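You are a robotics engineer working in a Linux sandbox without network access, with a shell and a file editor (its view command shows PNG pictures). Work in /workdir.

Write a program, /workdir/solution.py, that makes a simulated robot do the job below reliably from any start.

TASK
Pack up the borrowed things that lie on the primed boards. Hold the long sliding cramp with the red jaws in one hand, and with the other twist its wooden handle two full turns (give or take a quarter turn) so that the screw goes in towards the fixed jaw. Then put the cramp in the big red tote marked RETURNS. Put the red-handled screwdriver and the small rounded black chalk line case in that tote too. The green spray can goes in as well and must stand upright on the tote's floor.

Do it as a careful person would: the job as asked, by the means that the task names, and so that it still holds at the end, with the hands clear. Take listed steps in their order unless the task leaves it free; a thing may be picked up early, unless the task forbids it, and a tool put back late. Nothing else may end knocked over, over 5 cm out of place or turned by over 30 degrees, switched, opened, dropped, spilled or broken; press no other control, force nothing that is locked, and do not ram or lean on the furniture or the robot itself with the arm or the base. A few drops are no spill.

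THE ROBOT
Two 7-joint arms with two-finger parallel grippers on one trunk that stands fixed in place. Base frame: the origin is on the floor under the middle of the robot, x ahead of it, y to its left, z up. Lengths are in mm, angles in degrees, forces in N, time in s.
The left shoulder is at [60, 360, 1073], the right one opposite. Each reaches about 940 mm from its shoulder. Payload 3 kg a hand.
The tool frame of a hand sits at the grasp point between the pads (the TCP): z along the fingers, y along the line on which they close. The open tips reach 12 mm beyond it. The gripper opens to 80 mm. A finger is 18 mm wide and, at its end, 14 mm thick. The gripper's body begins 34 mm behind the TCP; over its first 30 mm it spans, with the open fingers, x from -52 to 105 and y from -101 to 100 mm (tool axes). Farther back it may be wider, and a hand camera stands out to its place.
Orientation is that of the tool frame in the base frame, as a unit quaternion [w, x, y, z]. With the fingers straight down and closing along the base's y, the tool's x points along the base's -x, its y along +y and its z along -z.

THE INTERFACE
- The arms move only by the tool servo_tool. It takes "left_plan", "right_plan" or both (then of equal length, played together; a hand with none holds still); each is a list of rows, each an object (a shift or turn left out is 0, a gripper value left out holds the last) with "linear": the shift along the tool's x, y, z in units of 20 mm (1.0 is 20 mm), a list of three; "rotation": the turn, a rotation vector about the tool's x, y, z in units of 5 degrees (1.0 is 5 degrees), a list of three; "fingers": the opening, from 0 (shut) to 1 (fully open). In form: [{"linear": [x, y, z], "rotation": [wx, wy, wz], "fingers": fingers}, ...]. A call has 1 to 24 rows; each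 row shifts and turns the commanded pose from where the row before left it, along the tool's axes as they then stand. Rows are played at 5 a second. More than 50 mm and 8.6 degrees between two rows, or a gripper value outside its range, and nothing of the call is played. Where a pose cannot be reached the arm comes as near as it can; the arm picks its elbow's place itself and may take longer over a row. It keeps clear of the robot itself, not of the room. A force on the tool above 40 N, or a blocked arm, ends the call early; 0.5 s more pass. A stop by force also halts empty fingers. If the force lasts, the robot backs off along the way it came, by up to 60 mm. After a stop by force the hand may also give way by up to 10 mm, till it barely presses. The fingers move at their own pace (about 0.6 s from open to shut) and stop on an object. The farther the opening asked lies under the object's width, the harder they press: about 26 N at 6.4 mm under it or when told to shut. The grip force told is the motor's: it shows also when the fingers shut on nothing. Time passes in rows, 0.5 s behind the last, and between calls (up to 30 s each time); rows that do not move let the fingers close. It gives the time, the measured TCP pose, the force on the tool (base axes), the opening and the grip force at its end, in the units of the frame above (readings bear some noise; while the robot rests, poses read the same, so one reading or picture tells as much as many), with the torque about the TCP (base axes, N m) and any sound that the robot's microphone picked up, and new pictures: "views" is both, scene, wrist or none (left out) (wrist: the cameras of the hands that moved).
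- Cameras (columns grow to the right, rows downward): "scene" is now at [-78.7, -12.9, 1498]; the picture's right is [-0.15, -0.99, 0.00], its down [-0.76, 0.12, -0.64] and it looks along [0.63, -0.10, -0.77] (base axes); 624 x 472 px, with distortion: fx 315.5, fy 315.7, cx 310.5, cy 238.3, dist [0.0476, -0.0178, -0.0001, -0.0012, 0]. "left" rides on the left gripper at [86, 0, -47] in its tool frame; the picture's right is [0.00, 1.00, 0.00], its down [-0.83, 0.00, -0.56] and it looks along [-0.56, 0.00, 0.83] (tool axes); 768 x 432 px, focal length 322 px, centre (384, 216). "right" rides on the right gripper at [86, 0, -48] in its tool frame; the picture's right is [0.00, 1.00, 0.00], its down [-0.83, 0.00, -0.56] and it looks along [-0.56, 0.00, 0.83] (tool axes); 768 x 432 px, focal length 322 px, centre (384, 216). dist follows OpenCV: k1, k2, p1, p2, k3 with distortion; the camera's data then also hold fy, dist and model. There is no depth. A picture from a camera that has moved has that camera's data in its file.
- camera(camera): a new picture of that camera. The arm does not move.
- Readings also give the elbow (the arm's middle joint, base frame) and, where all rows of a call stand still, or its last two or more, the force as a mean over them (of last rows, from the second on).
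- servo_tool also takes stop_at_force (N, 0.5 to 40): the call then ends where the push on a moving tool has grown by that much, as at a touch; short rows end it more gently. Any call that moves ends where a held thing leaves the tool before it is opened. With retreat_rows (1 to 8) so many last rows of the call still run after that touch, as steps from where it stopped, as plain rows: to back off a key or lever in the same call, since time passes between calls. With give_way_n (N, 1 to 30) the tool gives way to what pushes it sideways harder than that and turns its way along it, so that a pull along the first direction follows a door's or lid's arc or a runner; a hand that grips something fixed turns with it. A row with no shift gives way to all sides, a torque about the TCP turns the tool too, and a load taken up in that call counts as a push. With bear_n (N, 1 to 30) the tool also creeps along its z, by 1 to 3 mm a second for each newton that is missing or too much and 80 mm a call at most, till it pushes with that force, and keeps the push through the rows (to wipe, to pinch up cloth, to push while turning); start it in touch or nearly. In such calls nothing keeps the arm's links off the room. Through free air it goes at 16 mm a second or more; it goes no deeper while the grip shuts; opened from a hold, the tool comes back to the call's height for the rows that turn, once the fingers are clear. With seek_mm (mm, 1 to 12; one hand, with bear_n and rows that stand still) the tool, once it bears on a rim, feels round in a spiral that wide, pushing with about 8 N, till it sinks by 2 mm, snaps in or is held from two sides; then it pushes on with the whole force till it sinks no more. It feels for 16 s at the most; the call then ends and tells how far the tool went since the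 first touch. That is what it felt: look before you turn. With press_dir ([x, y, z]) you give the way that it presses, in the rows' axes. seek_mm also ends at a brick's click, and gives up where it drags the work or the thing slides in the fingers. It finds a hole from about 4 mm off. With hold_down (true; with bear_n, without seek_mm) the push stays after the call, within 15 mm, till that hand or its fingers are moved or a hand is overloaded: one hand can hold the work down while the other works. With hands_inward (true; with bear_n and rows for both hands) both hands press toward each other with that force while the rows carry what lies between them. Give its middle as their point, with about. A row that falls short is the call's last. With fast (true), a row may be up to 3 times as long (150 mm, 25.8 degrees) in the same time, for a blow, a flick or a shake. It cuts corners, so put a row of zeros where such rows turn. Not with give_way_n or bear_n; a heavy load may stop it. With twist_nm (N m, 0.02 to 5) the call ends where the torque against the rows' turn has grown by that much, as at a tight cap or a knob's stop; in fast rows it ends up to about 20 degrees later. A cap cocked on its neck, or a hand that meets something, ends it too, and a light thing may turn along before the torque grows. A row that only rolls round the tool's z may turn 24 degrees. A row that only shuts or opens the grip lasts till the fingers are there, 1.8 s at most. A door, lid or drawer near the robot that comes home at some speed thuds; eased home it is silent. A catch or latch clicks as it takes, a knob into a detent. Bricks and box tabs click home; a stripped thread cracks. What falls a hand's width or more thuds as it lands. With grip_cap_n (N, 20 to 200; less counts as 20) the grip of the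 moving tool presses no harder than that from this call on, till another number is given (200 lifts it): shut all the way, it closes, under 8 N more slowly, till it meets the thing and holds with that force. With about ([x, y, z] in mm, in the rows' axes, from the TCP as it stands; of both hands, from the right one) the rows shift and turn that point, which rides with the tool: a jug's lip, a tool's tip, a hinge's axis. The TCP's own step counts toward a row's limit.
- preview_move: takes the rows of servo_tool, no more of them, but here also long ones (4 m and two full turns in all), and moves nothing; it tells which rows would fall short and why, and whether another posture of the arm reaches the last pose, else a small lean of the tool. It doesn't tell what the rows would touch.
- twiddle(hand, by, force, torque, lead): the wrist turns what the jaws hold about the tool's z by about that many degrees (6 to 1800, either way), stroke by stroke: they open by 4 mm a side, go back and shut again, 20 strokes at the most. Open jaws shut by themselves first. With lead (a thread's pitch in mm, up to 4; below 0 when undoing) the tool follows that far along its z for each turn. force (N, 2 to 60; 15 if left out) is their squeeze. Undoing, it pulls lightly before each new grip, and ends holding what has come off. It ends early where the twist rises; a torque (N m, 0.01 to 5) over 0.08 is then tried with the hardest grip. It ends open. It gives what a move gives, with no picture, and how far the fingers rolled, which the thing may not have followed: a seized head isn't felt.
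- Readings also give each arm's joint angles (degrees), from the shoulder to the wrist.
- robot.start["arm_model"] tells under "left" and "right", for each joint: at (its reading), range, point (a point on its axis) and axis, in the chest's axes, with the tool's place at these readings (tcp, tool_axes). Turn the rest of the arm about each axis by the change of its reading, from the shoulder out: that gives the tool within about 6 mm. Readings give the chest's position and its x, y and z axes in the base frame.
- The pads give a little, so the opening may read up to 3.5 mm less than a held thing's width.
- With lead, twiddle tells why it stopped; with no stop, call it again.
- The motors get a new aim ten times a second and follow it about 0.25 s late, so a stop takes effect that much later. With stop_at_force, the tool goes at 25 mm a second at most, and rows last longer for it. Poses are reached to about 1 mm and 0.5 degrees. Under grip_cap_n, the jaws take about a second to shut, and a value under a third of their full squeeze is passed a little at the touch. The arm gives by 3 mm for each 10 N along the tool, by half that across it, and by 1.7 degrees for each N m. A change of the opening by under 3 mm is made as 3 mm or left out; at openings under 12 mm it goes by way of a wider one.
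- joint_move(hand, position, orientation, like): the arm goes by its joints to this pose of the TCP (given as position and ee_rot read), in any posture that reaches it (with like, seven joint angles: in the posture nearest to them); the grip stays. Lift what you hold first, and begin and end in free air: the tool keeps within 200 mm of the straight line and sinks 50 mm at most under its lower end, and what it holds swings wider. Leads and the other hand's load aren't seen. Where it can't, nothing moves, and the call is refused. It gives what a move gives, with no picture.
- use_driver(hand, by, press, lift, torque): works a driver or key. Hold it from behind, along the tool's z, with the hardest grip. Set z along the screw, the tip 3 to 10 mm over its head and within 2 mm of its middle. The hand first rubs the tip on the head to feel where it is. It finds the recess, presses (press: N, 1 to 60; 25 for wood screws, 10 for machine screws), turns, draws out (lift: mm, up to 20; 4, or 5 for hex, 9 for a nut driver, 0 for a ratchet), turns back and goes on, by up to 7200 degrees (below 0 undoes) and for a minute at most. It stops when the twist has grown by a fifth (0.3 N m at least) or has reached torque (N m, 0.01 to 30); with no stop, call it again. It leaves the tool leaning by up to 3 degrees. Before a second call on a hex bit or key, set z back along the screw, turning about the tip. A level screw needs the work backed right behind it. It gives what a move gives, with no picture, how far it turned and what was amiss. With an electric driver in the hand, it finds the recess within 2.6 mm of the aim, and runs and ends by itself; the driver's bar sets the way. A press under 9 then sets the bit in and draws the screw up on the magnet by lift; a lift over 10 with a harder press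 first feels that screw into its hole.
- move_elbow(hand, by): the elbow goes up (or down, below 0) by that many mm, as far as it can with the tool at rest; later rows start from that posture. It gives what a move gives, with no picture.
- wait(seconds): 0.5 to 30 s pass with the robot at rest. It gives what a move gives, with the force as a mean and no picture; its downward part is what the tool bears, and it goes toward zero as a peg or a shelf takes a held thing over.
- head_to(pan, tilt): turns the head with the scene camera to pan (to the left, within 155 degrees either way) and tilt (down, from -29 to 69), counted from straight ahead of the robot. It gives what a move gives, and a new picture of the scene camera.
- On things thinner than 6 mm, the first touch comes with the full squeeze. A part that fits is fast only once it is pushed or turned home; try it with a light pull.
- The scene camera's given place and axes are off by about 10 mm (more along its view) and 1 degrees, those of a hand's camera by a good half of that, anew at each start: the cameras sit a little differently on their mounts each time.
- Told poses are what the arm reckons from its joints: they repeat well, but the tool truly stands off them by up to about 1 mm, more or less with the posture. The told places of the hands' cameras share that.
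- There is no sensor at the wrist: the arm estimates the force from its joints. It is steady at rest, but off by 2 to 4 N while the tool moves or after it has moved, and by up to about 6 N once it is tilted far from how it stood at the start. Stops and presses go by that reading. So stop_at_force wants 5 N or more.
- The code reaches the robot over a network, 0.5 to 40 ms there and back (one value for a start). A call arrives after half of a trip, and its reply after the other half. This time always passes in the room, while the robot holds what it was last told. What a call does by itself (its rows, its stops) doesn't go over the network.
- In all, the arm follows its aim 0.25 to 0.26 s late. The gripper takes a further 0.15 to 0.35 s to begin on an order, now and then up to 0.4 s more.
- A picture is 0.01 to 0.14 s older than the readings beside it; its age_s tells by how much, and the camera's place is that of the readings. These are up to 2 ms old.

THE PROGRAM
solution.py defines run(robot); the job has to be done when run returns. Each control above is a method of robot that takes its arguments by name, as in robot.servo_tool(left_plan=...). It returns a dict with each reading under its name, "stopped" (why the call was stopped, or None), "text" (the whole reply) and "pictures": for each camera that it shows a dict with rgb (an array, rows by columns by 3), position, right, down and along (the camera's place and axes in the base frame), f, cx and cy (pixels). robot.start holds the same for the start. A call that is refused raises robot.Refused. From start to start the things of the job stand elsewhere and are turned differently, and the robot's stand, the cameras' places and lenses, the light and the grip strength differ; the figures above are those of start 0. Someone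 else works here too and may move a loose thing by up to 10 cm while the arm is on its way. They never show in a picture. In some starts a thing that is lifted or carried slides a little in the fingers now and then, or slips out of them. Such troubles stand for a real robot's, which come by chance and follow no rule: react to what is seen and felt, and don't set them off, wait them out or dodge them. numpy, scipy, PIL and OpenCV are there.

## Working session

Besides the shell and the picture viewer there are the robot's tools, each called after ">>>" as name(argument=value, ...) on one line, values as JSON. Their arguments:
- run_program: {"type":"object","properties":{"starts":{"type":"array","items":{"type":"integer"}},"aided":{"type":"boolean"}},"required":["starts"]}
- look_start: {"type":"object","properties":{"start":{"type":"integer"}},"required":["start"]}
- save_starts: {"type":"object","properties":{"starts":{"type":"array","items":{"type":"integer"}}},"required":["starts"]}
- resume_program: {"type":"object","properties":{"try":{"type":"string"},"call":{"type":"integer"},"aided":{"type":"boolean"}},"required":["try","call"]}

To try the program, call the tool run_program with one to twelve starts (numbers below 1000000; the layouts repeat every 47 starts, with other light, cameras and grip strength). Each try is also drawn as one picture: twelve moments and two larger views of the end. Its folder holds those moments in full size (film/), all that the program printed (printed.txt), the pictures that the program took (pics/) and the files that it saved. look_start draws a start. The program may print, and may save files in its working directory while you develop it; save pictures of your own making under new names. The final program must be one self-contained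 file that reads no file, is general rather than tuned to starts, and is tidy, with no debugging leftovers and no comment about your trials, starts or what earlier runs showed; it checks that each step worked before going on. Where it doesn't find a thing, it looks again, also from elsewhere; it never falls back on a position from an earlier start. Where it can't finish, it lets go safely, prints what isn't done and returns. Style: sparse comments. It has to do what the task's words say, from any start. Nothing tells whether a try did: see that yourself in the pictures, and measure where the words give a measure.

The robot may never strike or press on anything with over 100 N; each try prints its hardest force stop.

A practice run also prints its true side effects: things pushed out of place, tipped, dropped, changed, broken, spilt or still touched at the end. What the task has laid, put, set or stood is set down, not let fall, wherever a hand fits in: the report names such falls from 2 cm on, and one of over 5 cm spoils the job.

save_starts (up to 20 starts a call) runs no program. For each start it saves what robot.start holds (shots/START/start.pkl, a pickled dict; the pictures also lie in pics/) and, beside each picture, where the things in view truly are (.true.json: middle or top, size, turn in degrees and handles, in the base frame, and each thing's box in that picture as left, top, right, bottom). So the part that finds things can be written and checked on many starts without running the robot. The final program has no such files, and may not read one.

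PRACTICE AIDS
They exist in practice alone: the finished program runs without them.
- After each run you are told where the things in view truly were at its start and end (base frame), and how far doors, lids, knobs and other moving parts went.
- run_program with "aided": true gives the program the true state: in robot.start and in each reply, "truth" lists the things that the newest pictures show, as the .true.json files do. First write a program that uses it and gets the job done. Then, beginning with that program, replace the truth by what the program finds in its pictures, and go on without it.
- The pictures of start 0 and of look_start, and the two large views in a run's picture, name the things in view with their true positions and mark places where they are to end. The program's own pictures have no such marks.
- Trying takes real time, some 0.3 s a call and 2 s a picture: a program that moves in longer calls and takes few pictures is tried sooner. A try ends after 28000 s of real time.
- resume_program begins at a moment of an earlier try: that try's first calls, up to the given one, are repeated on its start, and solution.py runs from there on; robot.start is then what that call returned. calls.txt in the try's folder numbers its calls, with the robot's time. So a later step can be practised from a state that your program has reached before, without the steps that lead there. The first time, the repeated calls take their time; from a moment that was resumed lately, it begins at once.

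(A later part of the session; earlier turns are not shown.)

```bash
cd /workdir; cat src/d_arm.py src/e_plan.py
```

```text
# ---------------------------------------------------------------- the arms

PALM = np.array([[0, y, -55, 21] for y in range(-81, 82, 18)]
                + [[0, y, -84, 27] for y in (-76, -38, 0, 38, 76)]
                + [[90, 0, -60, 23], [60, 0, -78, 12], [-34, 0, -58, 21], [0, -65, -130, 27], [0, 65, -130, 27]]
                + [[0, 0, z, 48] for z in range(-135, -256, -30)], float)
# Back along the forearm from the wrist, aside, radius.
FOREARM = np.array([[0, 0, 58], [0, 40, 58], [0, 82, 56], [45, 95, 42], [80, 90, 38], [115, 82, 39],
                    [150, 68, 44], [185, 45, 54], [225, 5, 64], [280, 0, 66], [330, 0, 62]], float)


def finger_balls(opening):
    return np.array([[0, side * (opening / 2 + out), z, radius] for side in (-1, 1)
                     for out, z, radius in ((6, 3, 9), (8, -10, 10), (13, -24, 13))], float)


class Arm:
    """Kinematics of one arm, for stacks of joint angles."""

    def __init__(self, start, hand):
        model = start['arm_model'][hand]
        chest = frame(start['chest axes'], start['chest position'])
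        self.zero = np.array(model['at'])
        self.low, self.high = np.array(model['range'], float).T
        self.low[[3, 5]] = 24, 20  # neither past full stretch nor folded onto the forearm
        self.points = carried(chest, np.array(model['point']))
        self.axes = np.array(model['axis']) @ chest[:3, :3].T
        self.axes /= norm(self.axes, axis=1, keepdims=True)
        self.skews = np.array([np.cross(np.eye(3), axis) for axis in self.axes])
        self.tool = chest @ frame(model['tool_axes'], model['tcp'])
        self.tool[:3, :3] = Rotation.from_matrix(self.tool[:3, :3]).as_matrix()
        self.shoulder = self.points[0]
        self.side = self.axes[0, 2]
        self.parked = np.array([-25.0, -35, 0, 115, 0, 80, -25])

    def fk(self, q):
        """Tool poses, and a point on each joint's axis with that axis."""
        angle = np.radians(np.reshape(q, (-1, 7)) - self.zero)[..., None, None]
        turns = np.eye(3) + np.sin(angle) * self.skews + (1 - np.cos(angle)) * (self.skews @ self.skews)
        pose = np.tile(np.eye(4), (len(angle), 1, 1))
        points, axes = np.empty((2, len(angle), 7, 3))
        for i in range(7):
            points[:, i] = pose[:, :3, :3] @ self.points[i] + pose[:, :3, 3]
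            axes[:, i] = pose[:, :3, :3] @ self.axes[i]
            pose[:, :3, :3] = pose[:, :3, :3] @ turns[:, i]
            pose[:, :3, 3] = points[:, i] - pose[:, :3, :3] @ self.points[i]
        return pose @ self.tool, points, axes

    def ik(self, goal, q, steps, relax=False):
        """Least joint motion from q to the goals, as the servo makes it; relax also shuns the limits."""
        for step in range(steps + 1):
            tool, points, axes = self.fk(q)
            miss = goal[:, :3, 3] - tool[:, :3, 3]
            askew = rotation_of(goal[:, :3, :3] @ tool[:, :3, :3].swapaxes(1, 2))
            if step == steps:
                return q, norm(miss, axis=1) + 3 * norm(askew, axis=1)
            error = np.hstack([miss / 300, np.radians(askew)])
            columns = np.concatenate([np.cross(axes, tool[:, None, :3, 3] - points) / 300, axes], 2)
            rows = columns.swapaxes(1, 2)
            ease = np.zeros_like(q)
            if relax and step < steps - 6:
                ease = -0.3 * ((2 * q - self.high - self.low) / (self.high - self.low)) ** 7
                ease[:, 3] = 0
                error -= (rows @ ease[..., None])[..., 0]
            pull = np.linalg.solve(rows @ columns + 5e-4 * np.eye(6), error[..., None])
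            change = ease + (columns @ pull)[..., 0]
            change /= np.maximum(1, np.abs(change).max(1, keepdims=True) / 0.4)
            q = np.clip(q + np.degrees(change), self.low, self.high)

    def seeds(self, goal):
        """Five postures for each goal, with the elbow in different places."""
        offset = goal[:, :3, 3] - self.shoulder
        bearing = self.side * np.degrees(np.arctan2(offset[:, 1], offset[:, 0]))
        stretch = norm(offset, axis=1)[:, None]
        swivel = np.array([0, -35, 35, -70, 70]) + rng.uniform(-15, 15, (len(goal), 1))
        q = np.zeros((len(goal), 5, 7))
        q[..., 0], q[..., 2] = bearing[:, None] - 0.7 * swivel, swivel
        q[..., 1] = np.interp(stretch, (400, 900), (10, 60))
        q[..., 3] = np.interp(stretch, (400, 900), (135, 60))
        q[..., 4], q[..., 5] = -0.5 * swivel, 110
        q = q.reshape(-1, 7)
        tool, _, axes = self.fk(q)
        roll = twist_of(inv(tool) @ np.repeat(goal, 5, 0)) * np.sign((axes[:, 6] * tool[:, :3, 2]).sum(1))
        middle = (self.low[6] + self.high[6]) / 2
        q[:, 6] = (roll - middle + 180) % 360 - 180 + middle
        return np.clip(q, self.low, self.high)

    def in_reach(self, goal):
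        shoulder = carried(inv(goal), self.shoulder[None])[..., 0, :]
        return np.hypot(shoulder[..., 2] + 207, np.hypot(shoulder[..., 0], shoulder[..., 1]) - 88) < 719

    def balls(self, q, at_tool):
        """Balls that cover the arm, followed by the given ones that ride on the tool."""
        tool, points, axes = self.fk(q)
        elbow, wrist = points[:, 3:4], points[:, 4:5]
        back = axes[:, 4:5] * np.sign((axes[:, 4:5] * (elbow - wrist)).sum(2, keepdims=True))
        centres = np.concatenate([
            wrist + FOREARM[:, :1] * back + self.side * FOREARM[:, 1:2] * axes[:, 5:6],
            (wrist + carried(tool, -207 * Z[None])) / 2,
            elbow + [[-45], [45]] * axes[:, 3:4],
            self.shoulder + 0.75 * (points[:, 2:3] - self.shoulder)], 1)
        radii = np.broadcast_to(np.r_[FOREARM[:, 2], 56, 66, 66, 70][:, None], centres.shape[:2] + (1,))
        links = np.concatenate([centres, radii], 2)
        balls = np.concatenate([links, carried_balls(tool, at_tool)], 1)
        return balls.reshape(np.shape(q)[:-1] + balls.shape[1:])


class Rig:
    """The robot's controls, in terms of poses."""

    def __init__(self, robot):
        self.robot, self.state = robot, dict(robot.start)
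        self.arms = {hand: Arm(robot.start, hand) for hand in HANDS}

    def call(self, control, **arguments):
        try:
            self.state.update(getattr(self.robot, control)(**arguments))
        except self.robot.Refused as refusal:
            raise Setback(f'{control} was refused: {refusal}') from None
        return self.state['stopped']

    def tool(self, hand):
        axes = Rotation.from_quat(np.roll(self.state[f'{hand}_ee_rot'], -1)).as_matrix().T
        return frame(axes, self.state[f'{hand}_position'])

    def joints(self, hand):
        return np.array(self.state[f'{hand}_joint angles'])

    def width(self, hand):
        return self.state[f'{hand}_width']

    def force(self, hand):
        return np.array(self.state[f'{hand}_contact_force'])

    def play(self, hand, rows, **options):
        for first in range(0, len(rows), 24):
            stopped = self.call('servo_tool', **{f'{hand}_plan': rows[first:first + 24]}, **options)
            if stopped:
                return stopped
        return None

    def grip(self, hand, opening):
        if opening and abs(opening - self.width(hand)) <= 2:
            return None
        return self.play(hand, [{'fingers': min(opening / 80, 1.0)}])

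    def line(self, hand, *goals, step=30.0, angle=7.6, opening=None, **options):
        """Straight through the goals; returns why it stopped short, if it did."""
        rows, pose = [], self.tool(hand)
        for goal in goals:
            move = inv(pose) @ goal
            vector, offset = rotation_of(move), move[:3, 3]
            count = int(max(norm(offset) / step, norm(vector) / angle)) + 1
            for k in range(count):
                linear = offset @ spin(vector * k / count)[:3, :3] / count
                rows.append({'linear': (linear / 20).tolist(), 'rotation': (vector / count / 5).tolist()})
            pose = goal
        if opening is not None:
            rows[0]['fingers'] = opening / 80
        return self.play(hand, rows, **options)

    def swing(self, hand, q):
        """By the joints to this posture or, if that is refused, by the servo along the same way."""
        tools = self.arms[hand].fk(np.linspace(self.joints(hand), q, 9)[1:])[0]
        orientation = np.roll(Rotation.from_matrix(tools[-1, :3, :3]).as_quat(), 1)
        try:
            return self.call('joint_move', hand=hand, position=tools[-1, :3, 3].tolist(),
                             orientation=orientation.tolist(), like=q.tolist())
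        except Setback:
            return self.line(hand, *tools)


# ---------------------------------------------------------------- planning

Grip = namedtuple('Grip', 'thing pose width')  # pose: the tool in the thing's frame
Plan = namedtuple('Plan', 'merit grip path q')
TRUNK = (shift(-120, 0, 1100), (90, 110, 600))
NOTHING = np.empty((0, 4))
STROKE = 90
SWING = np.array([50, 40, 50, 50, 70, 70, 120])  # the most that the joints turn in one move
FAR_SWING = 2.5 * SWING
MARGIN = 4  # the least clearance of a plan
APART = (0, 0, 0, 10)  # and what the arms keep from each other on top of it


def best(plans):
    return max(filter(None, plans), key=lambda plan: plan.merit, default=None)


def best_hand(plans):
    return max(filter(plans.get, HANDS), key=lambda hand: plans[hand].merit, default=None)


def load_of(grip):
    return carried_balls(inv(grip.pose), grip.thing.balls) if grip else NOTHING


class Space:
    """One arm among what it has to keep clear of."""

    def __init__(self, arm, boxes, balls):
        self.arm, self.boxes, self.balls = arm, boxes + [TRUNK], balls

    def beside(self, arm, q):
        """The same, with the other arm in these postures as well."""
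        return Space(self.arm, self.boxes[:-1], np.vstack([self.balls, *(arm.balls(q, PALM) + APART)]))

    def gap(self, balls):
        return np.minimum(box_gap(balls, self.boxes), ball_gap(balls, self.balls))

    def clearance(self, q, tip, low=False):
        """tip holds the balls of fingers and load; with low, these may touch the boards."""
        balls = self.arm.balls(q, np.vstack([PALM, tip]))
        raised = balls[..., :-len(tip), :] if low else balls
        own = ball_gap(*np.split(balls[..., len(FOREARM) + 1:, :], [3], -2))
        return np.minimum(np.minimum(self.gap(balls), own), (raised[..., 2] - raised[..., 3]).min(-1) - BOARD)

    def trace(self, paths, anchor, tip):
        """For each tool path, the best joint path and its merit, which is -inf where there is none."""
        arm, length = self.arm, paths.shape[1]
        goals = np.repeat(paths, 5, 0)
        q, miss = np.zeros((len(goals), length, 7)), np.zeros((len(goals), length))
        q[:, anchor], miss[:, anchor] = arm.ik(goals[:, anchor], arm.seeds(paths[:, anchor]), 26, True)
        for i in [*range(anchor + 1, length), *range(anchor - 1, -1, -1)]:
            q[:, i], miss[:, i] = arm.ik(goals[:, i], q[:, i - np.sign(i - anchor)], 5)
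        slack = np.minimum(q - arm.low, arm.high - q).min((1, 2))
        sound = (miss.max(1) < 1.5) & (slack > 4) & (np.abs(np.diff(q, axis=1)).max((1, 2), initial=0) < 45)
        room = np.full(len(q), -1.0)
        if sound.any():
            room[sound] = self.clearance(q[sound], tip, low=True).min(1)
        strain = np.abs(q[:, anchor, [2, 4]]).sum(1) / 400
        merit = np.where(room > MARGIN, np.sqrt(room.clip(0, 20) / 20) + np.sqrt(slack.clip(0, 25) / 25) - strain, -np.inf)
        chosen = 5 * np.arange(len(paths)) + merit.reshape(-1, 5).argmax(1)
        return q[chosen], merit[chosen]

    def choose(self, paths, anchor, tip, bonus=0.0, grip=None):
        """The best of the paths as a plan, or None."""
        keep = self.arm.in_reach(paths).all(1)
        if not keep.any():
            return None
        q, merit = self.trace(paths[keep], anchor, tip)
        merit += np.broadcast_to(bonus, keep.shape)[keep]
        i = merit.argmax()
        return Plan(merit[i], grip, paths[keep][i], q[i]) if np.isfinite(merit[i]) else None

    def route(self, start, goal, tip, laden):
        """Postures that lead from start to goal through free air, or None."""
        ends = np.array([start, goal])
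        near = self.clearance(ends, tip)
        share = np.linspace(0, 1, 25)
        wanted = np.minimum(40, np.minimum(near[0] - 1 + 150 * share, near[1] - 1 + 150 * share[::-1]))
        straight = np.linspace(start, goal, 4)
        spread = np.array([1, 1.2, 1, 1, 0.7, 0.7, 0.5]) * np.array([0, 1, 1, 0])[:, None]
        tries = straight[None]
        for size in (30, 25, 15, 10, 0):
            q = between(3 * share, tries)
            short = (wanted - self.clearance(q, tip)).clip(0).max(1)
            cost = norm(np.diff(tries, axis=1), axis=2).sum(1) + 10 * short
            if laden:
                up = self.arm.fk(q)[0][:, 2, :3].reshape(len(q), -1, 3)
                sway = norm(up - np.linspace(up[0, 0], up[0, -1], len(share)), axis=2).max(1)
                cost += 500 * (sway - 0.3).clip(0)
            i = cost.argmin()
            if short[i] < 3 and len(tries) == 1:
                return ends[1:]
            if not size:
                break
            noise = rng.normal(size=(70, 4, 7)) * 0.6 + rng.normal(size=(70, 1, 7))
            noise *= spread * size * rng.uniform(0.2, 1, (70, 1, 1))
            noise[0] = 0
            tries = tries[i] + noise
            tries[:, 1:3] = tries[:, 1:3].clip(self.arm.low + 6, self.arm.high - 6)
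        least = min(8, near.min() - 3)
        return tries[i, 1:] if self.clearance(q[i], tip).min() > least else self.explore(ends, tip, least)

    def explore(self, ends, tip, least):
        """For tight places: grows a tree of free moves from each end until the two meet."""
        def free(starts, goals):
            moves = np.stack(np.broadcast_arrays(starts, goals), 1)
            share = np.linspace(0, 1, 2 + int(np.abs(goals - starts).max() / 4))
            return self.clearance(between(share[1:], moves), tip).min(1) > least

        low, high = np.maximum(ends.min(0) - 50, self.arm.low + 6), np.minimum(ends.max(0) + 50, self.arm.high - 6)
        trees = [[end[None]] for end in ends]
        for side in (0, 1) * 25:
            mine, theirs = (np.array([way[-1] for way in tree]) for tree in (trees[side], trees[1 - side]))
            aims = rng.uniform(low, high, (60, 7))
            nearest = cdist(aims, mine).argmin(1)
            steps = aims - mine[nearest]
            reached = mine[nearest] + 20 * steps / norm(steps, axis=1, keepdims=True).clip(20)
            grown = free(mine[nearest], reached)
            trees[side] += [np.vstack([trees[side][i], q]) for i, q in zip(nearest[grown], reached[grown])]
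            apart = cdist(reached[grown], theirs)
            for i in np.argsort(apart.min(1))[:3]:
                if free(reached[grown][[i]], theirs[apart[i].argmin()]):
                    way = np.vstack([trees[side][len(mine) + i], trees[1 - side][apart[i].argmin()][::-1]])
                    way, stops = way[::-1] if side else way, [0]
                    while stops[-1] < len(way) - 1:
                        stops.append(stops[-1] + 1 + np.flatnonzero(free(way[stops[-1]], way[stops[-1] + 1:])).max(initial=0))
                    return way[stops[1:]]
        return None

    def skim(self, start, plan, tip, spots):
        """Postures that take a load level to one of the spots and only there up, to join the plan's path."""
        arm, grip = self.arm, plan.grip.pose
        entry, spot, rise, early = grid((0, 1, 3), range(len(spots) + 2), (0, 45), (0.5, 1))
        first, last = arm.fk(start)[0][0] @ inv(grip), (plan.path[entry] @ inv(grip))[:, :3, 3]
        spots, low = np.vstack([first[:2, 3], last[0, :2], spots])[spot], first[2, 3] + rise
        corners = np.stack(np.broadcast_arrays(first[:3, 3], first[:3, 3] + np.outer(rise, Z), np.c_[spots, low],
                                               np.c_[spots, np.maximum(low, last[:, 2])], last), 1)
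        at = np.array([0, 1, 1.2, 1.4, 1.6, 1.8, 2, 2.5, 3, 3.25, 3.5, 3.75, 4])
        share = between(at, np.outer(early, (0, 0, 1, 1, 0))[..., None] + np.eye(5)[:, 4:])
        blend = (start + share * (plan.q[entry, None] - start)).reshape(-1, 7)
        poses = turn(Z, twist_of(arm.fk(blend)[0] @ inv(first @ grip))) @ first
        poses[:, :3, 3] = between(at, corners).reshape(-1, 3)
        q, miss = (values.reshape(len(entry), len(at), -1) for values in arm.ik(poses @ grip, blend, 10))
        q[:, -1] = plan.q[entry]
        moves = np.abs(np.diff(q, axis=1)).max(2)
        exposure = (norm(np.diff(corners[..., :2], axis=1), axis=2) * (corners[:, 1:, 2] - first[2, 3] + 35)).sum(1)
        cost = exposure + 20 * moves.sum(1)
        cost[(miss.max((1, 2)) > 3) | (np.abs(np.diff(q, axis=1)) > 0.6 * SWING).any((1, 2)) | (np.minimum(q - arm.low, arm.high - q).min((1, 2)) < 3)] = np.inf
        for i in np.argsort(cost)[:np.isfinite(cost).sum()]:
            room = self.clearance(between(np.arange(0, len(at) - 0.9, 1 / 3), q[i]), tip)
            if room.min() > min(room[0], room[-1], 16) - 1:
                gone = np.cumsum(moves[i]) // 14
                return q[i, 1:][((at[1:] % 1 == 0) | (np.diff(gone, prepend=0) > 0)) & (moves[i] > 0.2)]
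        return None


def grips_on(thing, pose, sites):
    """All ways to take the thing at that pose, each with its cost."""
    grips, points = [], carried(pose, thing.points)
    for point, closing, width, tilts, cost, leans in sites:
        ground, point = thing.ground(point), carried(pose, np.array([point], float))[0]
        near = np.vstack([point, points[norm((points - point)[:, :2], axis=1) < 40]])
        closing = pose[:3, :3] @ closing
        yaw = np.degrees(np.arctan2(-closing[0], closing[1]))
        for tilt, lean, flip in zip(*grid(sorted({*tilts, *np.negative(tilts)}), leans, (0, 180))):
            tool = shift(*point) @ turn(Z, yaw + flip) @ turn(X, lean) @ turn(Y, tilt) @ DOWN
            slants = np.abs(tool[2, :3])
            off_board = (ground + 1 + slants @ (9, 54, 12) - point[2]) / max(slants[2], 0.5)
            off_palm = ((point - near) @ tool[:3, 2]).max() - 31
            grip = Grip(thing, inv(pose) @ tool @ shift(z=-max(off_board, off_palm, 0)), width)
            if ball_gap(carried_balls(grip.pose, PALM), thing.balls) > 3:
                grips.append((grip, cost + (tilt / 80) ** 2 + (lean / 25) ** 2))
    return grips


def pick_paths(tool, sunk=0):
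    """In along the fingers, then straight up; the grasp is the fourth pose."""
    heights = [sunk, 0, 0, 0, 35, 75 + sunk / 2, 120 + sunk]
    return shift(z=heights) @ tool[..., None, :, :] @ shift(z=[-90, -55, -25, 0, 0, 0, 0])


def pick_plans(space, thing, pose=None, sites=None, moved=None):
    """Best first. With moved, the thing is not lifted but brought to that pose, and the hand draws back."""
    pose = thing.pose if pose is None else pose
    options = [(grip, cost) for grip, cost in grips_on(thing, pose, sites or thing.sites())
               if space.arm.in_reach(pose @ grip.pose)]
    plans = []
    for width in {grip.width for grip, _ in options}:
        alike = [option for option in options if option[0].width == width]
        grips = np.array([grip.pose for grip, _ in alike])
        paths = pick_paths(pose @ grips, thing.sunk)
        if moved is not None:
            paths[:, 4:] = moved @ grips[:, None] @ shift(z=[0, -45, -90])
        q, merit = space.trace(paths, 3, finger_balls(thing.opening(width)))
        plans += [Plan(merit[i] - cost, grip, paths[i], q[i])
                  for i, (grip, cost) in enumerate(alike) if np.isfinite(merit[i])]
    return sorted(plans, key=lambda plan: -plan.merit)


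def put_plan(space, others, picks, rests, rise, cost):
    """The best pick together with a way straight down to a resting pose, as a pair of plans.

    others are the balls to keep off; rests are poses to start the search from; cost rates any pose near them.
    """
    thing = picks[0].grip.thing
    grips = np.array([pick.grip.pose for pick in picks])
    merits = np.array([pick.merit for pick in picks])
    fingers = finger_balls(max(pick.grip.width for pick in picks) + 14)
    used = rng.integers(len(picks), size=len(rests))
    found = []
    for size in (14, 7, 3, 0):
        tool = rests @ grips[used]
        keep = space.arm.in_reach(tool @ shift(z=3))
        rests, used, tool = rests[keep], used[keep], tool[keep]
        if not keep.any():
            break
        hand = carried_balls(tool, np.vstack([PALM, fingers]))
        load = carried_balls(rests, thing.balls)
        hand_room = box_gap(hand, space.boxes) - 2 * MARGIN
        load_room = np.minimum(box_gap(load, space.boxes), gap_from_above(load, others)) - MARGIN
        value = merits[used] - cost(rests) + np.minimum(hand_room, 25) / 25 + np.minimum(load_room, 30) / 30
        value += np.minimum(hand_room, load_room).clip(max=4) / 4 - (twist_of(rests @ inv(thing.pose)) / 180) ** 2
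        order = np.argsort(-value)
        kinds = np.c_[used, rests[:, :2, 3] // 80, rests[:, :2, 0] // 0.5]
        top = order[np.sort(np.unique(kinds[order], axis=0, return_index=True)[1])][:80]
        found += [(value[i], used[i], tool[i]) for i in top[:50] if size < 14 and min(hand_room[i], load_room[i]) > 0]
        again = np.repeat(top, 20)
        x, y, yaw = rng.normal(size=(3, len(again))) * size
        rests, used = shift(x, y) @ turned_on_the_spot(rests[again], 0.7 * yaw), used[again]
    if not found:
        return None
    value, used, tool = map(np.array, zip(*found))
    paths = shift(z=rise * np.array([1, 0.75, 0.5, 0.3, 0.12, 0])) @ tool[:, None]
    q, merit = space.trace(paths, 5, fingers)
    merit -= (((q[:, 0] - np.array([pick.q[-1] for pick in picks])[used]) / FAR_SWING) ** 2).sum(1)
    i = (merit + value).argmax()
    if np.isfinite(merit[i]):
        return picks[used[i]], Plan(merit[i] + value[i], picks[used[i]].grip, paths[i], q[i])
    return None


def cramp_rests(tote, cramp):
    """The cramp is too long to lie flat: its fixed jaw goes into a corner, then its end is lowered."""
    poses = []
    for pitch, gap, height in ((30, 22, 235), (30, 22, 120), (30, 22, 14), (30, 2, 6), (24, 2, 1),
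                               (18, 2, 0), (14, 2, 0), (10, 2, 0)):
        tilted = turn(Z, 35.8) @ turn(Y, -pitch)
        corner = carried(tilted, cramp.points).min(0)
        poses.append(shift(*(np.r_[gap - tote.INNER, tote.FLOOR + height] - corner)) @ tilted)
    return tote.pose @ turn(Z, [[0], [180]]) @ cramp.facing(poses)


def rake_plan(space, others, walls, picks, thing, cost):
    """The best pick of a rake, with a sweep that pushes the thing to a cheaper place."""
    rake = picks[0].grip.thing
    bearing, length = rng.uniform((60, 40), (300, 170), (900, 2)).T
    way = shift(*thing.pose[:2, 3], BOARD + rake.height + 10) @ turn(Z, bearing)
    rear = carried(inv(way) @ thing.pose, thing.points)[..., :1].min(1)
    pushed = np.outer(length, (0, 0, 0, 0.5, 1, 1, 1))
    heights = (2 * thing.height + 40) * np.array([1, 0.5, 0, 0, 0, 0, 1])
    poses = (way[:, None] @ shift(rear + pushed - (14, 14, 14, 0, 0, 10, 10), 0, heights)
             @ inv(rng.choice(rake.rake_faces(), len(way)))[:, None])
    places = way[:, None] @ shift(pushed[:, 3:5]) @ inv(way)[:, None] @ thing.pose
    swept = np.concatenate([carried_balls(poses[:, 2:5], rake.balls).reshape(len(way), -1, 4),
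                            carried_balls(places, thing.balls).reshape(len(way), -1, 4)], 1)
    free = np.minimum(gap_from_above(swept, others), box_gap(swept, walls)) > 12
    free &= cost(places[:, 1]) < cost(thing.pose[None]) - 1
    bonus = -cost(places[free, 1]) - length[free] / 200
    plans = [(pick, space.choose(poses[free] @ pick.grip.pose, 2, finger_balls(25), bonus + pick.merit, pick.grip))
             for pick in picks]
    return max((pair for pair in plans if pair[1]), key=lambda pair: pair[1].merit, default=None)


def stand_plan(space, can):
    """Takes the fallen can by its cap, tips it up and draws back; the grasp is the fourth pose."""
    grips = [grip for grip, _ in grips_on(can, can.pose, [Site((0, 0, 72), can.across(), 56, (0, 20, 35, 50, 60))])]
    if not grips:
        return None
    tools = can.standing_up() @ np.array([grip.pose for grip in grips])[:, None]
    paths = np.concatenate([pick_paths(tools[:, 0])[:, :3], tools, tools[:, -1:] @ shift(z=[-30, -70])], 1)
    plan = space.choose(paths, 6, finger_balls(80))
    return plan and plan._replace(grip=Grip(can, inv(can.pose) @ plan.path[3], 56))


def topple_plan(space, cramp, middle):
    """Shut fingers come down beside the sliding jaw and push it over, to where there is room near the middle."""
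    jaw = carried(cramp.pose, cramp.jaw.points)
    side, yaw, tilt = grid((-90, 90), range(0, 360, 90), (-15, 0, 15))
    ways = shift(*jaw[:, :2].mean(0), max(jaw[:, 2].max() - 16, BOARD + 25)) @ turn(Z, heading(cramp.pose) + side)
    rear = carried(inv(ways), jaw)[..., :1].min(1) - 24
    paths = (ways[:, None] @ shift(np.where(np.arange(5) < 3, rear, 40), 0, [90, 45, 0, 0, 90])
             @ (turn(Z, yaw) @ turn(Y, tilt) @ DOWN)[:, None])
    landings = ways @ shift(65) @ inv(ways) @ cramp.seated()
    room = box_gap(carried_balls(landings[:, None] @ turn(X, [0, 180]), cramp.balls), space.boxes).min(1)
    bonus = room.clip(max=20) / 5 - norm(landings[:, :2, 3] - middle, axis=1) / 100
    return space.choose(paths, 2, finger_balls(0), bonus)


def twist_paths(cramp_pose, middle):
    """In to the handle, one stroke, and out again."""
    angles = np.add.outer(middle, STROKE * np.array([0.5, 0.5, 0.5, 0.25, 0, -0.25, -0.5, -0.5, -0.5]))
    away = shift(z=[-90, -45, 0, 0, 0, 0, 0, -45, -90])
    return cramp_pose[..., None, :, :] @ shift(*Cramp.HANDLE) @ turn(X, angles + 180) @ away


def twist_plan(holder, twister, grip):
    """Where one hand is to hold the cramp so that the other can work its handle."""
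    x, y, z, yaw, roll, middle = rng.uniform((340, -60, 1010, 60, 15, 65), (480, 160, 1130, 130, 65, 115), (160, 6)).T
    poses = shift(x, y, z) @ turn(Z, yaw) @ grip.thing.facing(turn(X, -roll))
    held, held_merit = holder.trace((poses @ grip.pose)[:, None], 0, np.vstack([finger_balls(18), load_of(grip)]))
    top = np.argsort(-held_merit)[:60]
    q, merit = twister.trace(twist_paths(poses[top], middle[top]), 4, finger_balls(80))
    apart = ball_gap(twister.arm.balls(q, PALM), holder.arm.balls(held[top], PALM)).min(1)
    merit += held_merit[top] + np.where(apart > 15, np.minimum(apart, 60) / 50, -np.inf)
    merit += (x[top] - z[top]) / 300  # low and well over the boards
    i = merit.argmax()
    return Plan(merit[i], grip, poses[top[i]] @ grip.pose, held[top[i]]) if np.isfinite(merit[i]) else None
```

```bash
cd /workdir; sed -n 1,340p src/f_job.py
```

```text
# ---------------------------------------------------------------- the job

TWIST = 720
PATIENCE = 36  # with one thing, in steps; an impasse counts as several
CLEAR = 1080  # the height at which an empty hand is above everything on the boards
IN_HAND = (3, 1, 4, 1.5, 3, 1)  # how far a held thing may have slid and turned


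class Job:
    def __init__(self, robot):
        self.rig = Rig(robot)
        self.tote = Tote()
        self.items = self.cramp, self.driver, self.chalk, self.can = Cramp(), Screwdriver(), ChalkLine(), Can()
        self.eyes = Eyes(self.rig, [self.tote, *self.items])
        self.held = dict.fromkeys(HANDS)
        self.packed, self.fallen, self.places = [], set(), []
        self.task, self.patience = self.cramp, dict.fromkeys(self.items, PATIENCE)
        self.turned, self.raisings, self.relays, self.regrips = 0.0, 0, 0, 0
        self.in_doubt = True

    # -- moving about

    def follow_hands(self):
        for hand, grip in self.held.items():
            if grip:
                grip.thing.pose = self.rig.tool(hand) @ inv(grip.pose)

    def space(self, hand, *skip, other='now'):
        """other tells where to reckon with the other arm: 'now', 'parked' or None."""
        self.follow_hands()
        own = self.held[hand] and self.held[hand].thing
        boxes = [box for thing in self.eyes.things
                 if thing.pose is not None and thing not in (*skip, own) for box in thing.boxes()]
        if self.in_doubt:
            boxes.append((shift(750, 0, BOARD), (400, 900, 210)))  # whatever may stand on the boards
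        balls = [[*(arm.shoulder - drop * Z), 95] for arm in self.rig.arms.values() for drop in (0, 110, 220)]
        if other:
            arm = self.rig.arms[OTHER[hand]]
            q = arm.parked if other == 'parked' else self.rig.joints(OTHER[hand])
            balls += list(arm.balls(q, np.vstack([PALM, finger_balls(self.rig.width(OTHER[hand]))])) + APART)
        return Space(self.rig.arms[hand], boxes, np.array(balls))

    def tip(self, hand):
        return np.vstack([finger_balls(self.rig.width(hand)), load_of(self.held[hand])])

    def pass_through(self, hand, postures):
        for posture in postures:
            stopped = self.rig.swing(hand, posture)
            self.check_hold(hand)
            if stopped:
                raise Setback(f'the {hand} arm was stopped on its way')

    def travel(self, hand, goal, insist=False):
        """With insist, the other arm has to give way if there is no getting past it."""
        q, other = self.rig.joints(hand), OTHER[hand]
        if np.abs(goal - q).max() < 1:
            return
        stops = self.space(hand).route(q, goal, self.tip(hand), bool(self.held[hand]))
        if stops is None and insist:
            if self.held[other]:
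                self.lift(other, 120)
            self.travel(other, self.rig.arms[other].parked)
            stops = self.space(hand).route(q, goal, self.tip(hand), bool(self.held[hand]))
        if stops is None:
            raise Setback(f'there is no free way for the {hand} arm')
        for stop in stops:
            count = int((np.abs(stop - q) / SWING).max()) + 1
            self.pass_through(hand, np.linspace(q, stop, count + 1)[1:])
            q = stop

    def park(self, hand):
        parked = self.rig.arms[hand].parked
        if not self.held[hand] and np.abs(self.rig.joints(hand) - parked).max() > 12:
            self.travel(hand, parked, insist=True)

    def rise(self):
        for hand in HANDS:
            tool = self.rig.tool(hand)
            if not self.held[hand] and tool[2, 3] < CLEAR - 5:
                self.rig.line(hand, shift(z=CLEAR - tool[2, 3]) @ tool, step=5, stop_at_force=15)

    def check_hold(self, hand):
        rig, grip = self.rig, self.held[hand]
        if grip and rig.state['stopped']:
            rig.grip(hand, 0)
        if grip and rig.width(hand) < grip.width - 10:
            self.follow_hands()
            self.held[hand], grip.thing.pose = None, grip.thing.seated()
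            self.fallen.add(grip.thing)
            raise Setback(f'the {grip.thing.name} slipped out of the fingers')

    # -- looking

    def lying(self):
        """The tote and the things that are neither in it nor in a hand."""
        away = self.packed + [grip.thing for grip in self.held.values() if grip]
        return [thing for thing in self.eyes.things if thing not in away]

    def look_at(self, hand, target, distance, rolls):
        """Brings a hand's camera to where it sees the target from about that distance; gives its view, if any."""
        lean, bearing, roll = grid((0, 15, 30), range(0, 360, 30), rolls)
        tools = (shift(*target) @ turn(Z, bearing) @ turn(Y, -lean) @ turn(Z, roll - bearing) @ turn(Y, 27)
                 @ DOWN @ shift(-86, 0, 47) @ shift(*(-distance * turn(Y, -27)[:3, 2])))
        plan = self.space(hand).choose(tools[:, None], 0, self.tip(hand), -lean / 40)
        if not plan:
            return []
        self.travel(hand, plan.q[0], insist=True)
        self.rig.grip(hand, 80)
        return [self.eyes.view(hand)]

    def look_round(self, target):
        views = []
        for hand in HANDS:
            if self.held[hand]:
                views.append(self.eyes.view(hand))
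            else:
                self.park(OTHER[hand])
                for rolls in ((-80, -60), (80, 60)):
                    views += self.look_at(hand, target, 500, rolls)
        self.park('left')
        return views + [self.eyes.view('scene')]

    def survey(self):
        """Finds what lies about, looking from further places for as long as something is missing."""
        eyes, tote, things = self.eyes, self.tote, self.lying()
        before, again = tote.pose, tote.pose is not None
        self.rise()
        views = [] if again else [eyes.view(name) for name in eyes.cameras]
        poses = [pose for thing in things for pose in ([thing.pose] if again else eyes.guesses(thing, views)[:1])]
        middle = np.mean([pose[:2, 3] for pose in poses if pose is not None] or [(600, 0)], 0)
        for offset in ((0, 40), (150, 200), (-200, 150), (0, -250)):
            views += self.look_round((*(middle + offset), BOARD))
            eyes.locate(things, views, again)
            if tote.pose is None:
                tote.pose = before
            if all(thing.pose is not None for thing in (tote, *self.todo())):
                break
        if tote.pose is None:
            raise Impasse('the tote is not to be seen')
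        for thing in self.packed:
            thing.pose = max(tote.pose @ turn(Z, [0, 180]) @ inv(before), key=np.trace) @ thing.pose
        for thing in things[1:]:
            if thing.pose is not None and not self.note_if_packed(thing) and abs(thing.ground((0, 0)) - BOARD) < 4:
                self.places.append(thing.pose[:2, 3])
        self.in_doubt = False

    def note_if_packed(self, thing):
        """Tells whether it is in the tote. What has fallen in there is still to be set down properly."""
        inside = self.tote.holds(thing)
        thing.sunk = 130 * inside
        if inside and thing not in self.fallen and (thing is not self.can or thing.upright()):
            self.packed.append(thing)
        return inside

    def observe(self, hand):
        """Makes sure that nothing has been moved; gives the views of the hand and the head."""
        self.follow_hands()
        views = [self.eyes.view(name) for name in (hand, 'scene')]
        for thing in self.lying():
            if thing.pose is not None and self.eyes.has_moved(thing, views):
                raise Setback(f'the {thing.name} is no longer where it was')
        return views

    def refit_grip(self, hand, views):
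        """Finds how the load sits in the hand by now."""
        self.follow_hands()
        grip = self.held[hand]
        seen = self.eyes.follow(grip.thing, views, IN_HAND, (0, 12, 24, 36))
        self.held[hand] = grip._replace(pose=inv(grip.thing.pose) @ self.rig.tool(hand))
        return seen

    # -- taking and setting down

    def approach(self, hand, grip):
        """Looks at the thing twice more on the way in; gives the pose in which to grip it."""
        rig, thing = self.rig, grip.thing
        seen = self.eyes.follow(thing, self.observe(hand)[:1])
        if seen:
            path = pick_paths(thing.pose @ grip.pose)
            rig.line(hand, *path[:2], step=10, opening=thing.opening(grip.width), stop_at_force=8)
        if not seen or not self.eyes.follow(thing, [self.eyes.view(hand)]):
            raise Setback(f'the {thing.name} is not where it was expected')
        path = pick_paths(thing.pose @ grip.pose)
        if rig.line(hand, *path[1:3], step=10, stop_at_force=8) or rig.line(hand, path[3], step=3, stop_at_force=6):
            rig.line(hand, rig.tool(hand) @ shift(z=-1))
        return path[3]

    def close_on(self, hand, plan):
        rig, grip, thing = self.rig, plan.grip, plan.grip.thing
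        self.travel(hand, plan.q[0])
        rig.grip(hand, 80)
        goal = self.approach(hand, grip)

        def arrived():
            return norm(rig.tool(hand)[:3, 3] - goal[:3, 3]) < 11

        if arrived() and rig.grip(hand, 0):
            rig.line(hand, rig.tool(hand) @ shift(z=-1.5))
            rig.grip(hand, 0)
        if not arrived() or not -6 < rig.width(hand) - grip.width < 8:
            rig.grip(hand, thing.opening(grip.width))
            rig.line(hand, goal @ shift(z=-90))
            raise Setback(f'the fingers did not get hold of the {thing.name}')
        self.held[hand] = grip._replace(pose=inv(thing.pose) @ rig.tool(hand))
        if thing in self.packed:
            self.packed.remove(thing)

    def lift(self, hand, height):
        """Raises the load until it is at least that high over the boards."""
        self.follow_hands()
        rise = BOARD + height - self.held[hand].thing.bottom()
        if rise > 3:
            self.rig.line(hand, shift(z=rise) @ self.rig.tool(hand), step=10)
            self.check_hold(hand)

    def open_hand(self, hand, opening):
        self.follow_hands()
        self.fallen.discard(self.held[hand].thing)
        self.held[hand] = None
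        self.rig.grip(hand, opening)

    def release(self, hand, clear):
        """Opens a little, rises straight up by that much and sees where the thing has come to rest."""
        grip, tool = self.held[hand], self.rig.tool(hand)
        self.open_hand(hand, grip.width + 14)
        self.rig.line(hand, shift(z=30) @ tool, step=8)
        self.rig.line(hand, shift(z=clear) @ tool)
        thing, spread = grip.thing, grip.thing.tumbled
        if not self.tote.holds(thing):
            thing.pose, spread = thing.seated(), thing.seating
        if self.eyes.follow(thing, [self.eyes.view(hand)], spread) or thing is not self.can:
            self.note_if_packed(thing)
        else:
            self.in_doubt = True

    def carry(self, hand, plan, low=False):
        """Brings the load over its place; gives the way down, corrected by what is seen there."""
        before, thing, postures = self.tote.pose, plan.grip.thing, None
        if low:
            self.lift(hand, thing.cruise)
            postures = self.space(hand).skim(self.rig.joints(hand), plan, self.tip(hand), self.spots(12))
        if postures is None:
            self.lift(hand, 120 + thing.sunk)
            self.travel(hand, plan.q[0])
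        else:
            self.pass_through(hand, postures)
        views = self.observe(hand)
        self.eyes.follow(self.tote, views[:1])
        self.refit_grip(hand, views)
        return self.tote.pose @ inv(before) @ plan.path @ inv(plan.grip.pose) @ self.held[hand].pose

    def put(self, hand, plan):
        """Carries the load low, as it may slip, and lowers it onto its place until it is felt to stand there."""
        rig, path = self.rig, self.carry(hand, plan, low=True)
        above = max(rig.tool(hand)[2, 3] - path[-1, 2, 3], 20)
        (rig.line(hand, *shift(z=[above, 20]) @ path[-1], step=5, stop_at_force=9)
         or rig.line(hand, shift(z=-14) @ path[-1], step=1.5, stop_at_force=6))
        self.check_hold(hand)
        thing, height = plan.grip.thing, rig.tool(hand)[2, 3]
        if height > path[-1, 2, 3] + 8:
            self.refit_grip(hand, [self.eyes.view(name) for name in (hand, 'scene')])
            if thing.pose[2, 3] > (plan.path[-1] @ inv(plan.grip.pose))[2, 3] + 12:
                rig.line(hand, path[0], step=15)
                self.check_hold(hand)
                raise Setback(f'the {thing.name} met something on its way down')
        self.release(hand, path[0, 2, 3] - height)

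    def others(self, *but):
        return np.vstack([[(0, 0, 0, 0)], *(carried_balls(thing.pose, thing.balls) for thing in self.items
                                            if thing not in but and thing.pose is not None)])

    def plan_to_tote(self, space, picks):
        thing, tote = picks[0].grip.thing, self.tote
        x, y, yaw = rng.uniform(-1, 1, (3, 4000))
        pitched = turn(Y, np.negative(thing.pitches))
        pitched = shift(z=tote.FLOOR - carried(pitched, thing.points)[..., 2].min(1)) @ pitched
        rests = tote.pose @ shift(x * 150, y * 130) @ turn(Z, 180 * yaw) @ rng.choice(pitched, len(x))

        def cost(poses):
            outside = (np.abs((inv(tote.pose) @ poses)[:, :2, 3]) > tote.INNER).any(1)
            return 100.0 * outside + 40 * poses[:, 2, 0] ** 2

        return put_plan(space, self.others(thing), picks, rests, 235, cost)

    def spots(self, count):
        """Spots on the boards, between those where things have lain."""
        places = np.array(self.places or [thing.pose[:2, 3] for thing in self.items if thing.pose is not None])
        spots = rng.dirichlet(np.full(len(places), 1.6 / len(places)), count) @ places
        return spots + 0.1 * (places.mean(0) - spots)

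    def plan_to_board(self, space, picks, reserved=NOTHING, toward=None):
        """To a spot near the arm that serves the tote, pointing toward that heading if one is given."""
        thing, spots = picks[0].grip.thing, self.spots(1500)
        others = self.others(thing)
        rests = shift(*spots.T, BOARD) @ turn(Z, rng.uniform(0, 360, len(spots))) @ thing.stance()
        shoulder = min((arm.shoulder[:2] for arm in self.rig.arms.values()),
                       key=lambda place: norm(place - self.tote.pose[:2, 3]))

        def cost(poses):
            place = poses[:, :2, 3]
            askew = 0 if toward is None else 10 * (1 - (turn(Z, -toward) @ poses @ inv(thing.stance()))[:, 0, 0])
            astray = norm(place[:, None] - spots[:300], axis=2).min(1)
            crowded = (55 - ball_gap(carried_balls(poses, thing.balls), others)).clip(0)
            far = (norm(place - shoulder, axis=1) - 620).clip(0)
            return far / 100 + (astray - 10).clip(0) / 5 + crowded / 15 + askew

        return put_plan(space, np.vstack([others, reserved]), picks, rests, 110, cost)

    def plan_rake(self, thing, space, picks):
        spots = self.spots(300)

        def cost(poses):
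            place = poses[:, :3, 3]
            stretch = np.min([norm(place - arm.shoulder, axis=1) for arm in self.rig.arms.values()], 0)
            astray = norm(place[:, None, :2] - spots, axis=2).min(1)
            return (stretch - 860).clip(0) / 25 + (astray / 40) ** 2

        return rake_plan(space, self.others(thing, picks[0].grip.thing), self.tote.boxes(), picks, thing, cost)

    def find_way(self, thing, planner, sites=None):
        """The best hand, its pick of the thing (unless it holds that already) and the planner's way on."""
        hands, options = list(filter(self.held.get, HANDS)), []
        for hand in hands or HANDS:
            space = self.space(hand, thing, other='parked')
            picks = [Plan(0, self.held[hand], None, [self.rig.joints(hand)])] if hands else pick_plans(space, thing, sites=sites)
            plans = picks and planner(space, picks)
            options += [(hand, *plans)] if plans else []
        return max(options, key=lambda option: option[2].merit, default=None)

    def take(self, hand, pick, onward):
        self.park(OTHER[hand])
        if not self.held[hand]:
            self.close_on(hand, pick)
        return hand, onward

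    def move(self, thing, *planners):
        """Sets the thing down by the first planner that finds a way."""
        for planner in planners:
            way = self.find_way(thing, planner)
```

```bash
cd /workdir; sed -n 340,660p src/f_job.py
```

```text
            way = self.find_way(thing, planner)
            if way:
                return self.put(*self.take(*way))
        raise (Impasse if any(self.held.values()) else Blocked)(f'there is no way to move the {thing.name}')

    def out_of_reach(self, thing):
        return (thing in self.todo() and thing.pose is not None and not thing.sunk
                and not any(pick_plans(self.space(hand, *self.items, other=None), thing) for hand in HANDS))

    def rake(self, thing, tool):
        """Draws the thing nearer with the tool, or first makes room for that; tells whether either was possible."""
        if tool.pose is None:
            return False
        find_way = partial(self.find_way, tool, partial(self.plan_rake, thing), tool.rake_sites())
        way = find_way()
        if not way:
            return self.make_room(find_way, thing, tool)
        rig, hand, path = self.rig, way[0], self.carry(*self.take(*way))
        (rig.line(hand, *path[:3], step=5, stop_at_force=8)
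         or rig.line(hand, *path[3:-1], step=5, stop_at_force=14))
        rig.line(hand, shift(z=path[-1, 2, 3] - path[-2, 2, 3]) @ rig.tool(hand), step=15)
        self.check_hold(hand)
        self.in_doubt = True
        return True

    def bring_nearer(self, thing):
        """With the cramp's jaw while that is at hand, later with the screwdriver; tells whether a step was made."""
        if self.cramp in self.todo():
            return self.rake(thing, self.cramp)
        if self.driver.pose is None:
            raise Impasse(f'the {thing.name} is out of reach')
        if not self.rake(thing, self.driver):
            self.patience[thing] -= 5
            self.move(self.driver, partial(self.plan_to_board, toward=10))
        return True

    def make_room(self, find_way, *spared):
        """Sets aside the thing without which a way would be found; tells whether there was one."""
        for other in reversed(self.lying()[1:]):
            if other in spared or other.pose is None:
                continue
            pose, other.pose = other.pose, None
            way, other.pose = find_way(), pose
            if way:
                arm, pick, onward = self.rig.arms[way[0]], *way[1:]
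                swept = np.vstack([*arm.balls(pick.q, np.vstack([PALM, finger_balls(80)])),
                                   *arm.balls(onward.q, np.vstack([PALM, load_of(pick.grip)]))])
                swept = swept[swept[:, 2] - swept[:, 3] < BOARD + 2 * other.height + 25] + APART
                way = self.find_way(other, partial(self.plan_to_board, reserved=swept))
            if way:
                self.put(*self.take(*way))
                return True
        return False

    def stand_can_up(self):
        rig, can = self.rig, self.can
        plans = {hand: stand_plan(self.space(hand, can, other='parked'), can) for hand in HANDS}
        hand = best_hand(plans)
        if not hand:
            self.patience[can] -= 3
            return self.move(can, partial(self.plan_to_board, toward=-90))
        self.park(OTHER[hand])
        self.close_on(hand, plans[hand])
        tools = can.standing_up() @ self.held[hand].pose
        rig.line(hand, *(shift(z=3) @ tools), step=8, angle=3)
        rig.line(hand, shift(z=-10) @ rig.tool(hand), step=1.5, stop_at_force=5)
        self.check_hold(hand)
        self.open_hand(hand, 80)
        rig.line(hand, rig.tool(hand) @ shift(z=-70), step=10)
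        self.in_doubt = True

    # -- the cramp

    def plan_cramp_to_tote(self, space, grip):
        paths = np.repeat(cramp_rests(self.tote, self.cramp) @ grip.pose, 3, 0)
        return space.choose(paths, 4, finger_balls(grip.width + 14), grip=grip)

    def plan_cramp_picks(self, space, pose):
        """The picks whose grip also serves for laying the cramp in the tote."""
        alone = self.space('right', self.cramp, other='parked')
        options = [(pick, self.plan_cramp_to_tote(alone, pick.grip)) for pick in pick_plans(space, self.cramp, pose)]
        return [pick._replace(merit=pick.merit + put.merit) for pick, put in options if put]

    def deep_grips(self, end, pivot, swivel):
        """Ways for the left hand to raise that end, each with the cramp's move and a pick for the right."""
        cramp = self.cramp
        left, right = self.space('left', cramp, other=None), self.space('right', cramp, other=None)
        sweep = np.array([cramp.tipped(pivot, share * swivel) for share in (0, 0.5, 1)])
        room = box_gap(carried_balls(sweep, cramp.balls), left.boxes)
        if room.min() < min(room[0] - 3, MARGIN):
            return []
        tipped, sites = sweep[-1], cramp.end_sites(end)
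        raisings = pick_plans(left, cramp, sites=sites, moved=tipped)
        for pick in self.plan_cramp_picks(right, tipped)[:4]:
            raisings += pick_plans(left.beside(right.arm, pick.q[3:4]), cramp, sites=sites, moved=tipped)[:2]
        return [(raising, inv(cramp.pose) @ tipped, pick) for raising in raisings
                for pick in self.plan_cramp_picks(right.beside(left.arm, raising.q[[4, 6]]), tipped)]

    def plan_deep_grip(self):
        """On the board the bar reaches only the finger tips, so the left hand first raises one end."""
        left = self.space('left', other=None)
        for swivels in ((0,), (-14, 14)):
            options = [option for end in self.cramp.ENDS for by in swivels for option in self.deep_grips(*end, by)]
            options.sort(key=lambda option: -option[0].merit - option[2].merit)
            for raising, tipping, pick in options[:4]:
                hemmed = left.beside(self.rig.arms['right'], pick.q[3:4])
                if hemmed.route(raising.q[-1], left.arm.parked, finger_balls(34), False) is not None:
                    return raising, tipping, pick
        return None

    def take_deep_grip(self, raising, tipping, pick):
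        rig = self.rig
        self.park('right')
        self.close_on('left', raising)
        down = rig.tool('left')
        try:
            rig.line('left', self.cramp.pose @ tipping @ self.held['left'].pose, step=6)
            self.check_hold('left')
            self.close_on('right', pick)
        finally:
            if self.held['left']:
                if not self.held['right']:
                    rig.line('left', down, step=4, stop_at_force=10)
                self.open_hand('left', 34)
                rig.line('left', rig.tool('left') @ shift(z=-90))
        self.park('left')

    def topple_cramp(self):
        middle = self.spots(100).mean(0)
        plans = {hand: topple_plan(self.space(hand, self.cramp, other='parked'), self.cramp, middle) for hand in HANDS}
        hand = best_hand(plans)
        if not hand:
            raise Blocked('there is no way to lay the cramp flat')
        self.park(OTHER[hand])
        self.travel(hand, plans[hand].q[0])
        self.observe(hand)
        self.rig.grip(hand, 0)
        self.rig.line(hand, *plans[hand].path[:-1], step=5, stop_at_force=10)
        self.in_doubt = True

    def take_cramp(self):
        """By a deep grip if at all possible, as the bar may slide out of a shallow one."""
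        flat = self.cramp.wanted_rise() > 3
        plans = flat and self.raisings < 3 and self.plan_deep_grip()
        if plans:
            self.raisings += 1
            self.take_deep_grip(*plans)
            self.raisings = self.relays = 0
        else:
            picks = self.plan_cramp_picks(self.space('right', self.cramp, other='parked'), self.cramp.pose)
            if not picks or flat and self.relays < 3:
                self.raisings, self.relays = 0, self.relays + 1
                return self.set_cramp_down()
            self.park('left')
            self.close_on('right', best(picks))
        self.lift('right', 120 + self.cramp.sunk)

    def set_cramp_down(self):
        """On the boards, lying so that both hands get at it."""
        self.move(self.cramp, partial(self.plan_to_board, toward=75))

    def measure_cramp(self, path):
        """Finds how the cramp sits in the right hand, from both ends of the left hand's stroke."""
        rig, views = self.rig, []
        for tool in (path[-1], path[0]):
            rig.line('left', *turning(rig.tool('left'), tool))
            views.append(self.eyes.view('left'))
        self.check_hold('right')
        if not self.refit_grip('right', views + [self.eyes.view('right')]):
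            raise Setback('the cramp is not seen in the hand')

    def strokes(self, path):
        """Turns the handle on, a quarter turn at a time, for as long as all feels right."""
        rig = self.rig
        while self.turned < TWIST - 20:
            rig.grip('left', 0)
            if not 16 < rig.width('left') < 24:
                raise Setback('the fingers are not on the handle')
            start = rig.tool('left')
            stopped = rig.line('left', start @ turn(X, -min(STROKE, TWIST - self.turned)))
            gained = -rotation_of(inv(start) @ rig.tool('left'))[0]
            amiss = rig.width('left') < 16 or rig.width('right') < 14
            self.turned += gained / 2 if amiss else gained
            self.cramp.screw_in(gained)
            if stopped or amiss:
                raise Setback('a stroke at the handle went amiss')
            rig.grip('left', 40)
            if self.turned < TWIST - 20:
                rig.line('left', path[2])

    def twist(self):
        rig = self.rig
        self.park('left')
        holder, twister = self.space('right', other=None), self.space('left', self.cramp, other=None)
        plan = twist_plan(holder, twister, self.held['right'])
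        if not plan:
            raise Setback('there is no room to work the handle')
        self.travel('right', plan.q[0])
        plan = self.space('left', self.cramp).choose(
            twist_paths(self.cramp.pose, np.arange(65, 116, 10)), 4, finger_balls(80))
        if not plan:
            raise Setback('the left hand does not reach the handle')
        stroke = inv(self.cramp.pose) @ plan.path
        self.travel('left', plan.q[-1])
        rig.grip('left', 80)
        self.measure_cramp(plan.path)
        if self.held['right'].pose[2, 3] * self.cramp.face() > 4 and self.regrips < 2:
            self.regrips += 1  # the bar has slid to the finger tips
            return self.set_cramp_down()
        path = self.cramp.pose @ stroke
        try:
            if rig.line('left', path[0], path[2], step=5, opening=44, stop_at_force=8):
                raise Setback('the left hand met the cramp on its way to the handle')
            self.strokes(path)
        finally:
            rig.grip('left', 44)
            rig.line('left', rig.tool('left') @ shift(z=-90), opening=80)
            self.check_hold('right')
        self.measure_cramp(path)

    def lay_cramp(self):
        self.park('left')
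        plan = self.plan_cramp_to_tote(self.space('right'), self.held['right'])
        if not plan:
            return self.set_cramp_down()
        rig, path = self.rig, self.carry('right', plan)
        (rig.line('right', *path[:3], step=5, stop_at_force=10)
         or rig.line('right', *path[3:], step=2.5, angle=1, stop_at_force=12))
        self.check_hold('right')
        if rig.tool('right')[2, 3] > path[5, 2, 3] + 8:
            rig.line('right', path[2], path[0], step=15)
            self.check_hold('right')
            raise Setback('the cramp met something on its way down')
        self.release('right', 200)

    # -- the whole

    def todo(self):
        return [thing for thing in self.items if thing not in self.packed and self.patience[thing] > 0]

    def advance(self, thing):
        """Does the next step with the thing."""
        grip = self.held['left'] or self.held['right']
        if grip and grip.thing is not thing or self.held['left'] and thing is self.cramp:
            self.move(grip.thing, self.plan_to_board)
        elif thing.pose is None:
            raise Impasse(f'the {thing.name} is not to be seen')
        elif thing is self.can and not grip and not thing.upright():
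            self.stand_can_up()
        elif thing is not self.cramp:
            self.move(thing, self.plan_to_tote, self.plan_to_board)
        elif not grip and abs(thing.pose[2, 1]) > 0.35:
            self.topple_cramp()
        elif not grip:
            self.take_cramp()
        elif self.turned < TWIST - 20:
            self.twist()
        else:
            self.lay_cramp()

    def step(self):
        if self.in_doubt:
            return self.survey()
        for self.task in (self.chalk, self.can):
            if not any(self.held.values()) and self.out_of_reach(self.task) and self.bring_nearer(self.task):
                return None
        self.task = self.todo()[0]
        try:
            self.advance(self.task)
        except Blocked:
            if self.task.sunk and self.task in self.fallen:
                self.fallen.remove(self.task)
                self.note_if_packed(self.task)
            elif not self.make_room(partial(self.find_way, self.task, lambda space, picks: picks[:1] * 2), self.task):
                raise

    def let_go(self, hand):
        """Sets the load down on the boards or, failing that, on whatever is below it."""
        self.in_doubt = False
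        try:
            self.move(self.held[hand].thing, self.plan_to_board)
        except Setback:
            if self.held[hand]:
                tool = self.rig.tool(hand)
                self.rig.line(hand, shift(z=BOARD - tool[2, 3]) @ tool, step=4, stop_at_force=8)
                self.open_hand(hand, 80)
        self.in_doubt = True

    def run(self):
        while self.todo():
            self.task, effort = self.todo()[0], 1
            try:
                self.step()
            except Setback as setback:
                print(f'Setback: {setback}.')
                self.in_doubt, effort = True, 8 if isinstance(setback, Impasse) else 1
            self.patience[self.task] -= effort
        for hand in filter(self.held.get, HANDS):
            self.let_go(hand)
        self.rise()
        for hand in HANDS:
            with suppress(Setback):
                self.park(hand)
        if self.turned < TWIST - 20:
            print(f'Not done: the handle has been turned by only {self.turned:.0f} degrees.')
        for thing in self.items:
            if thing not in self.packed:
                print(f'Not done: the {thing.name} is not packed as asked.')


def turning(start, goal):
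    """Way points round the handle, 90 mm from it."""
    hub = start @ shift(z=90)
    vector = rotation_of(inv(start) @ goal)
    return [hub @ spin(vector * k) @ shift(z=-90) for k in (0.25, 0.5, 0.75)] + [goal]


def run(robot):
    Job(robot).run()
```

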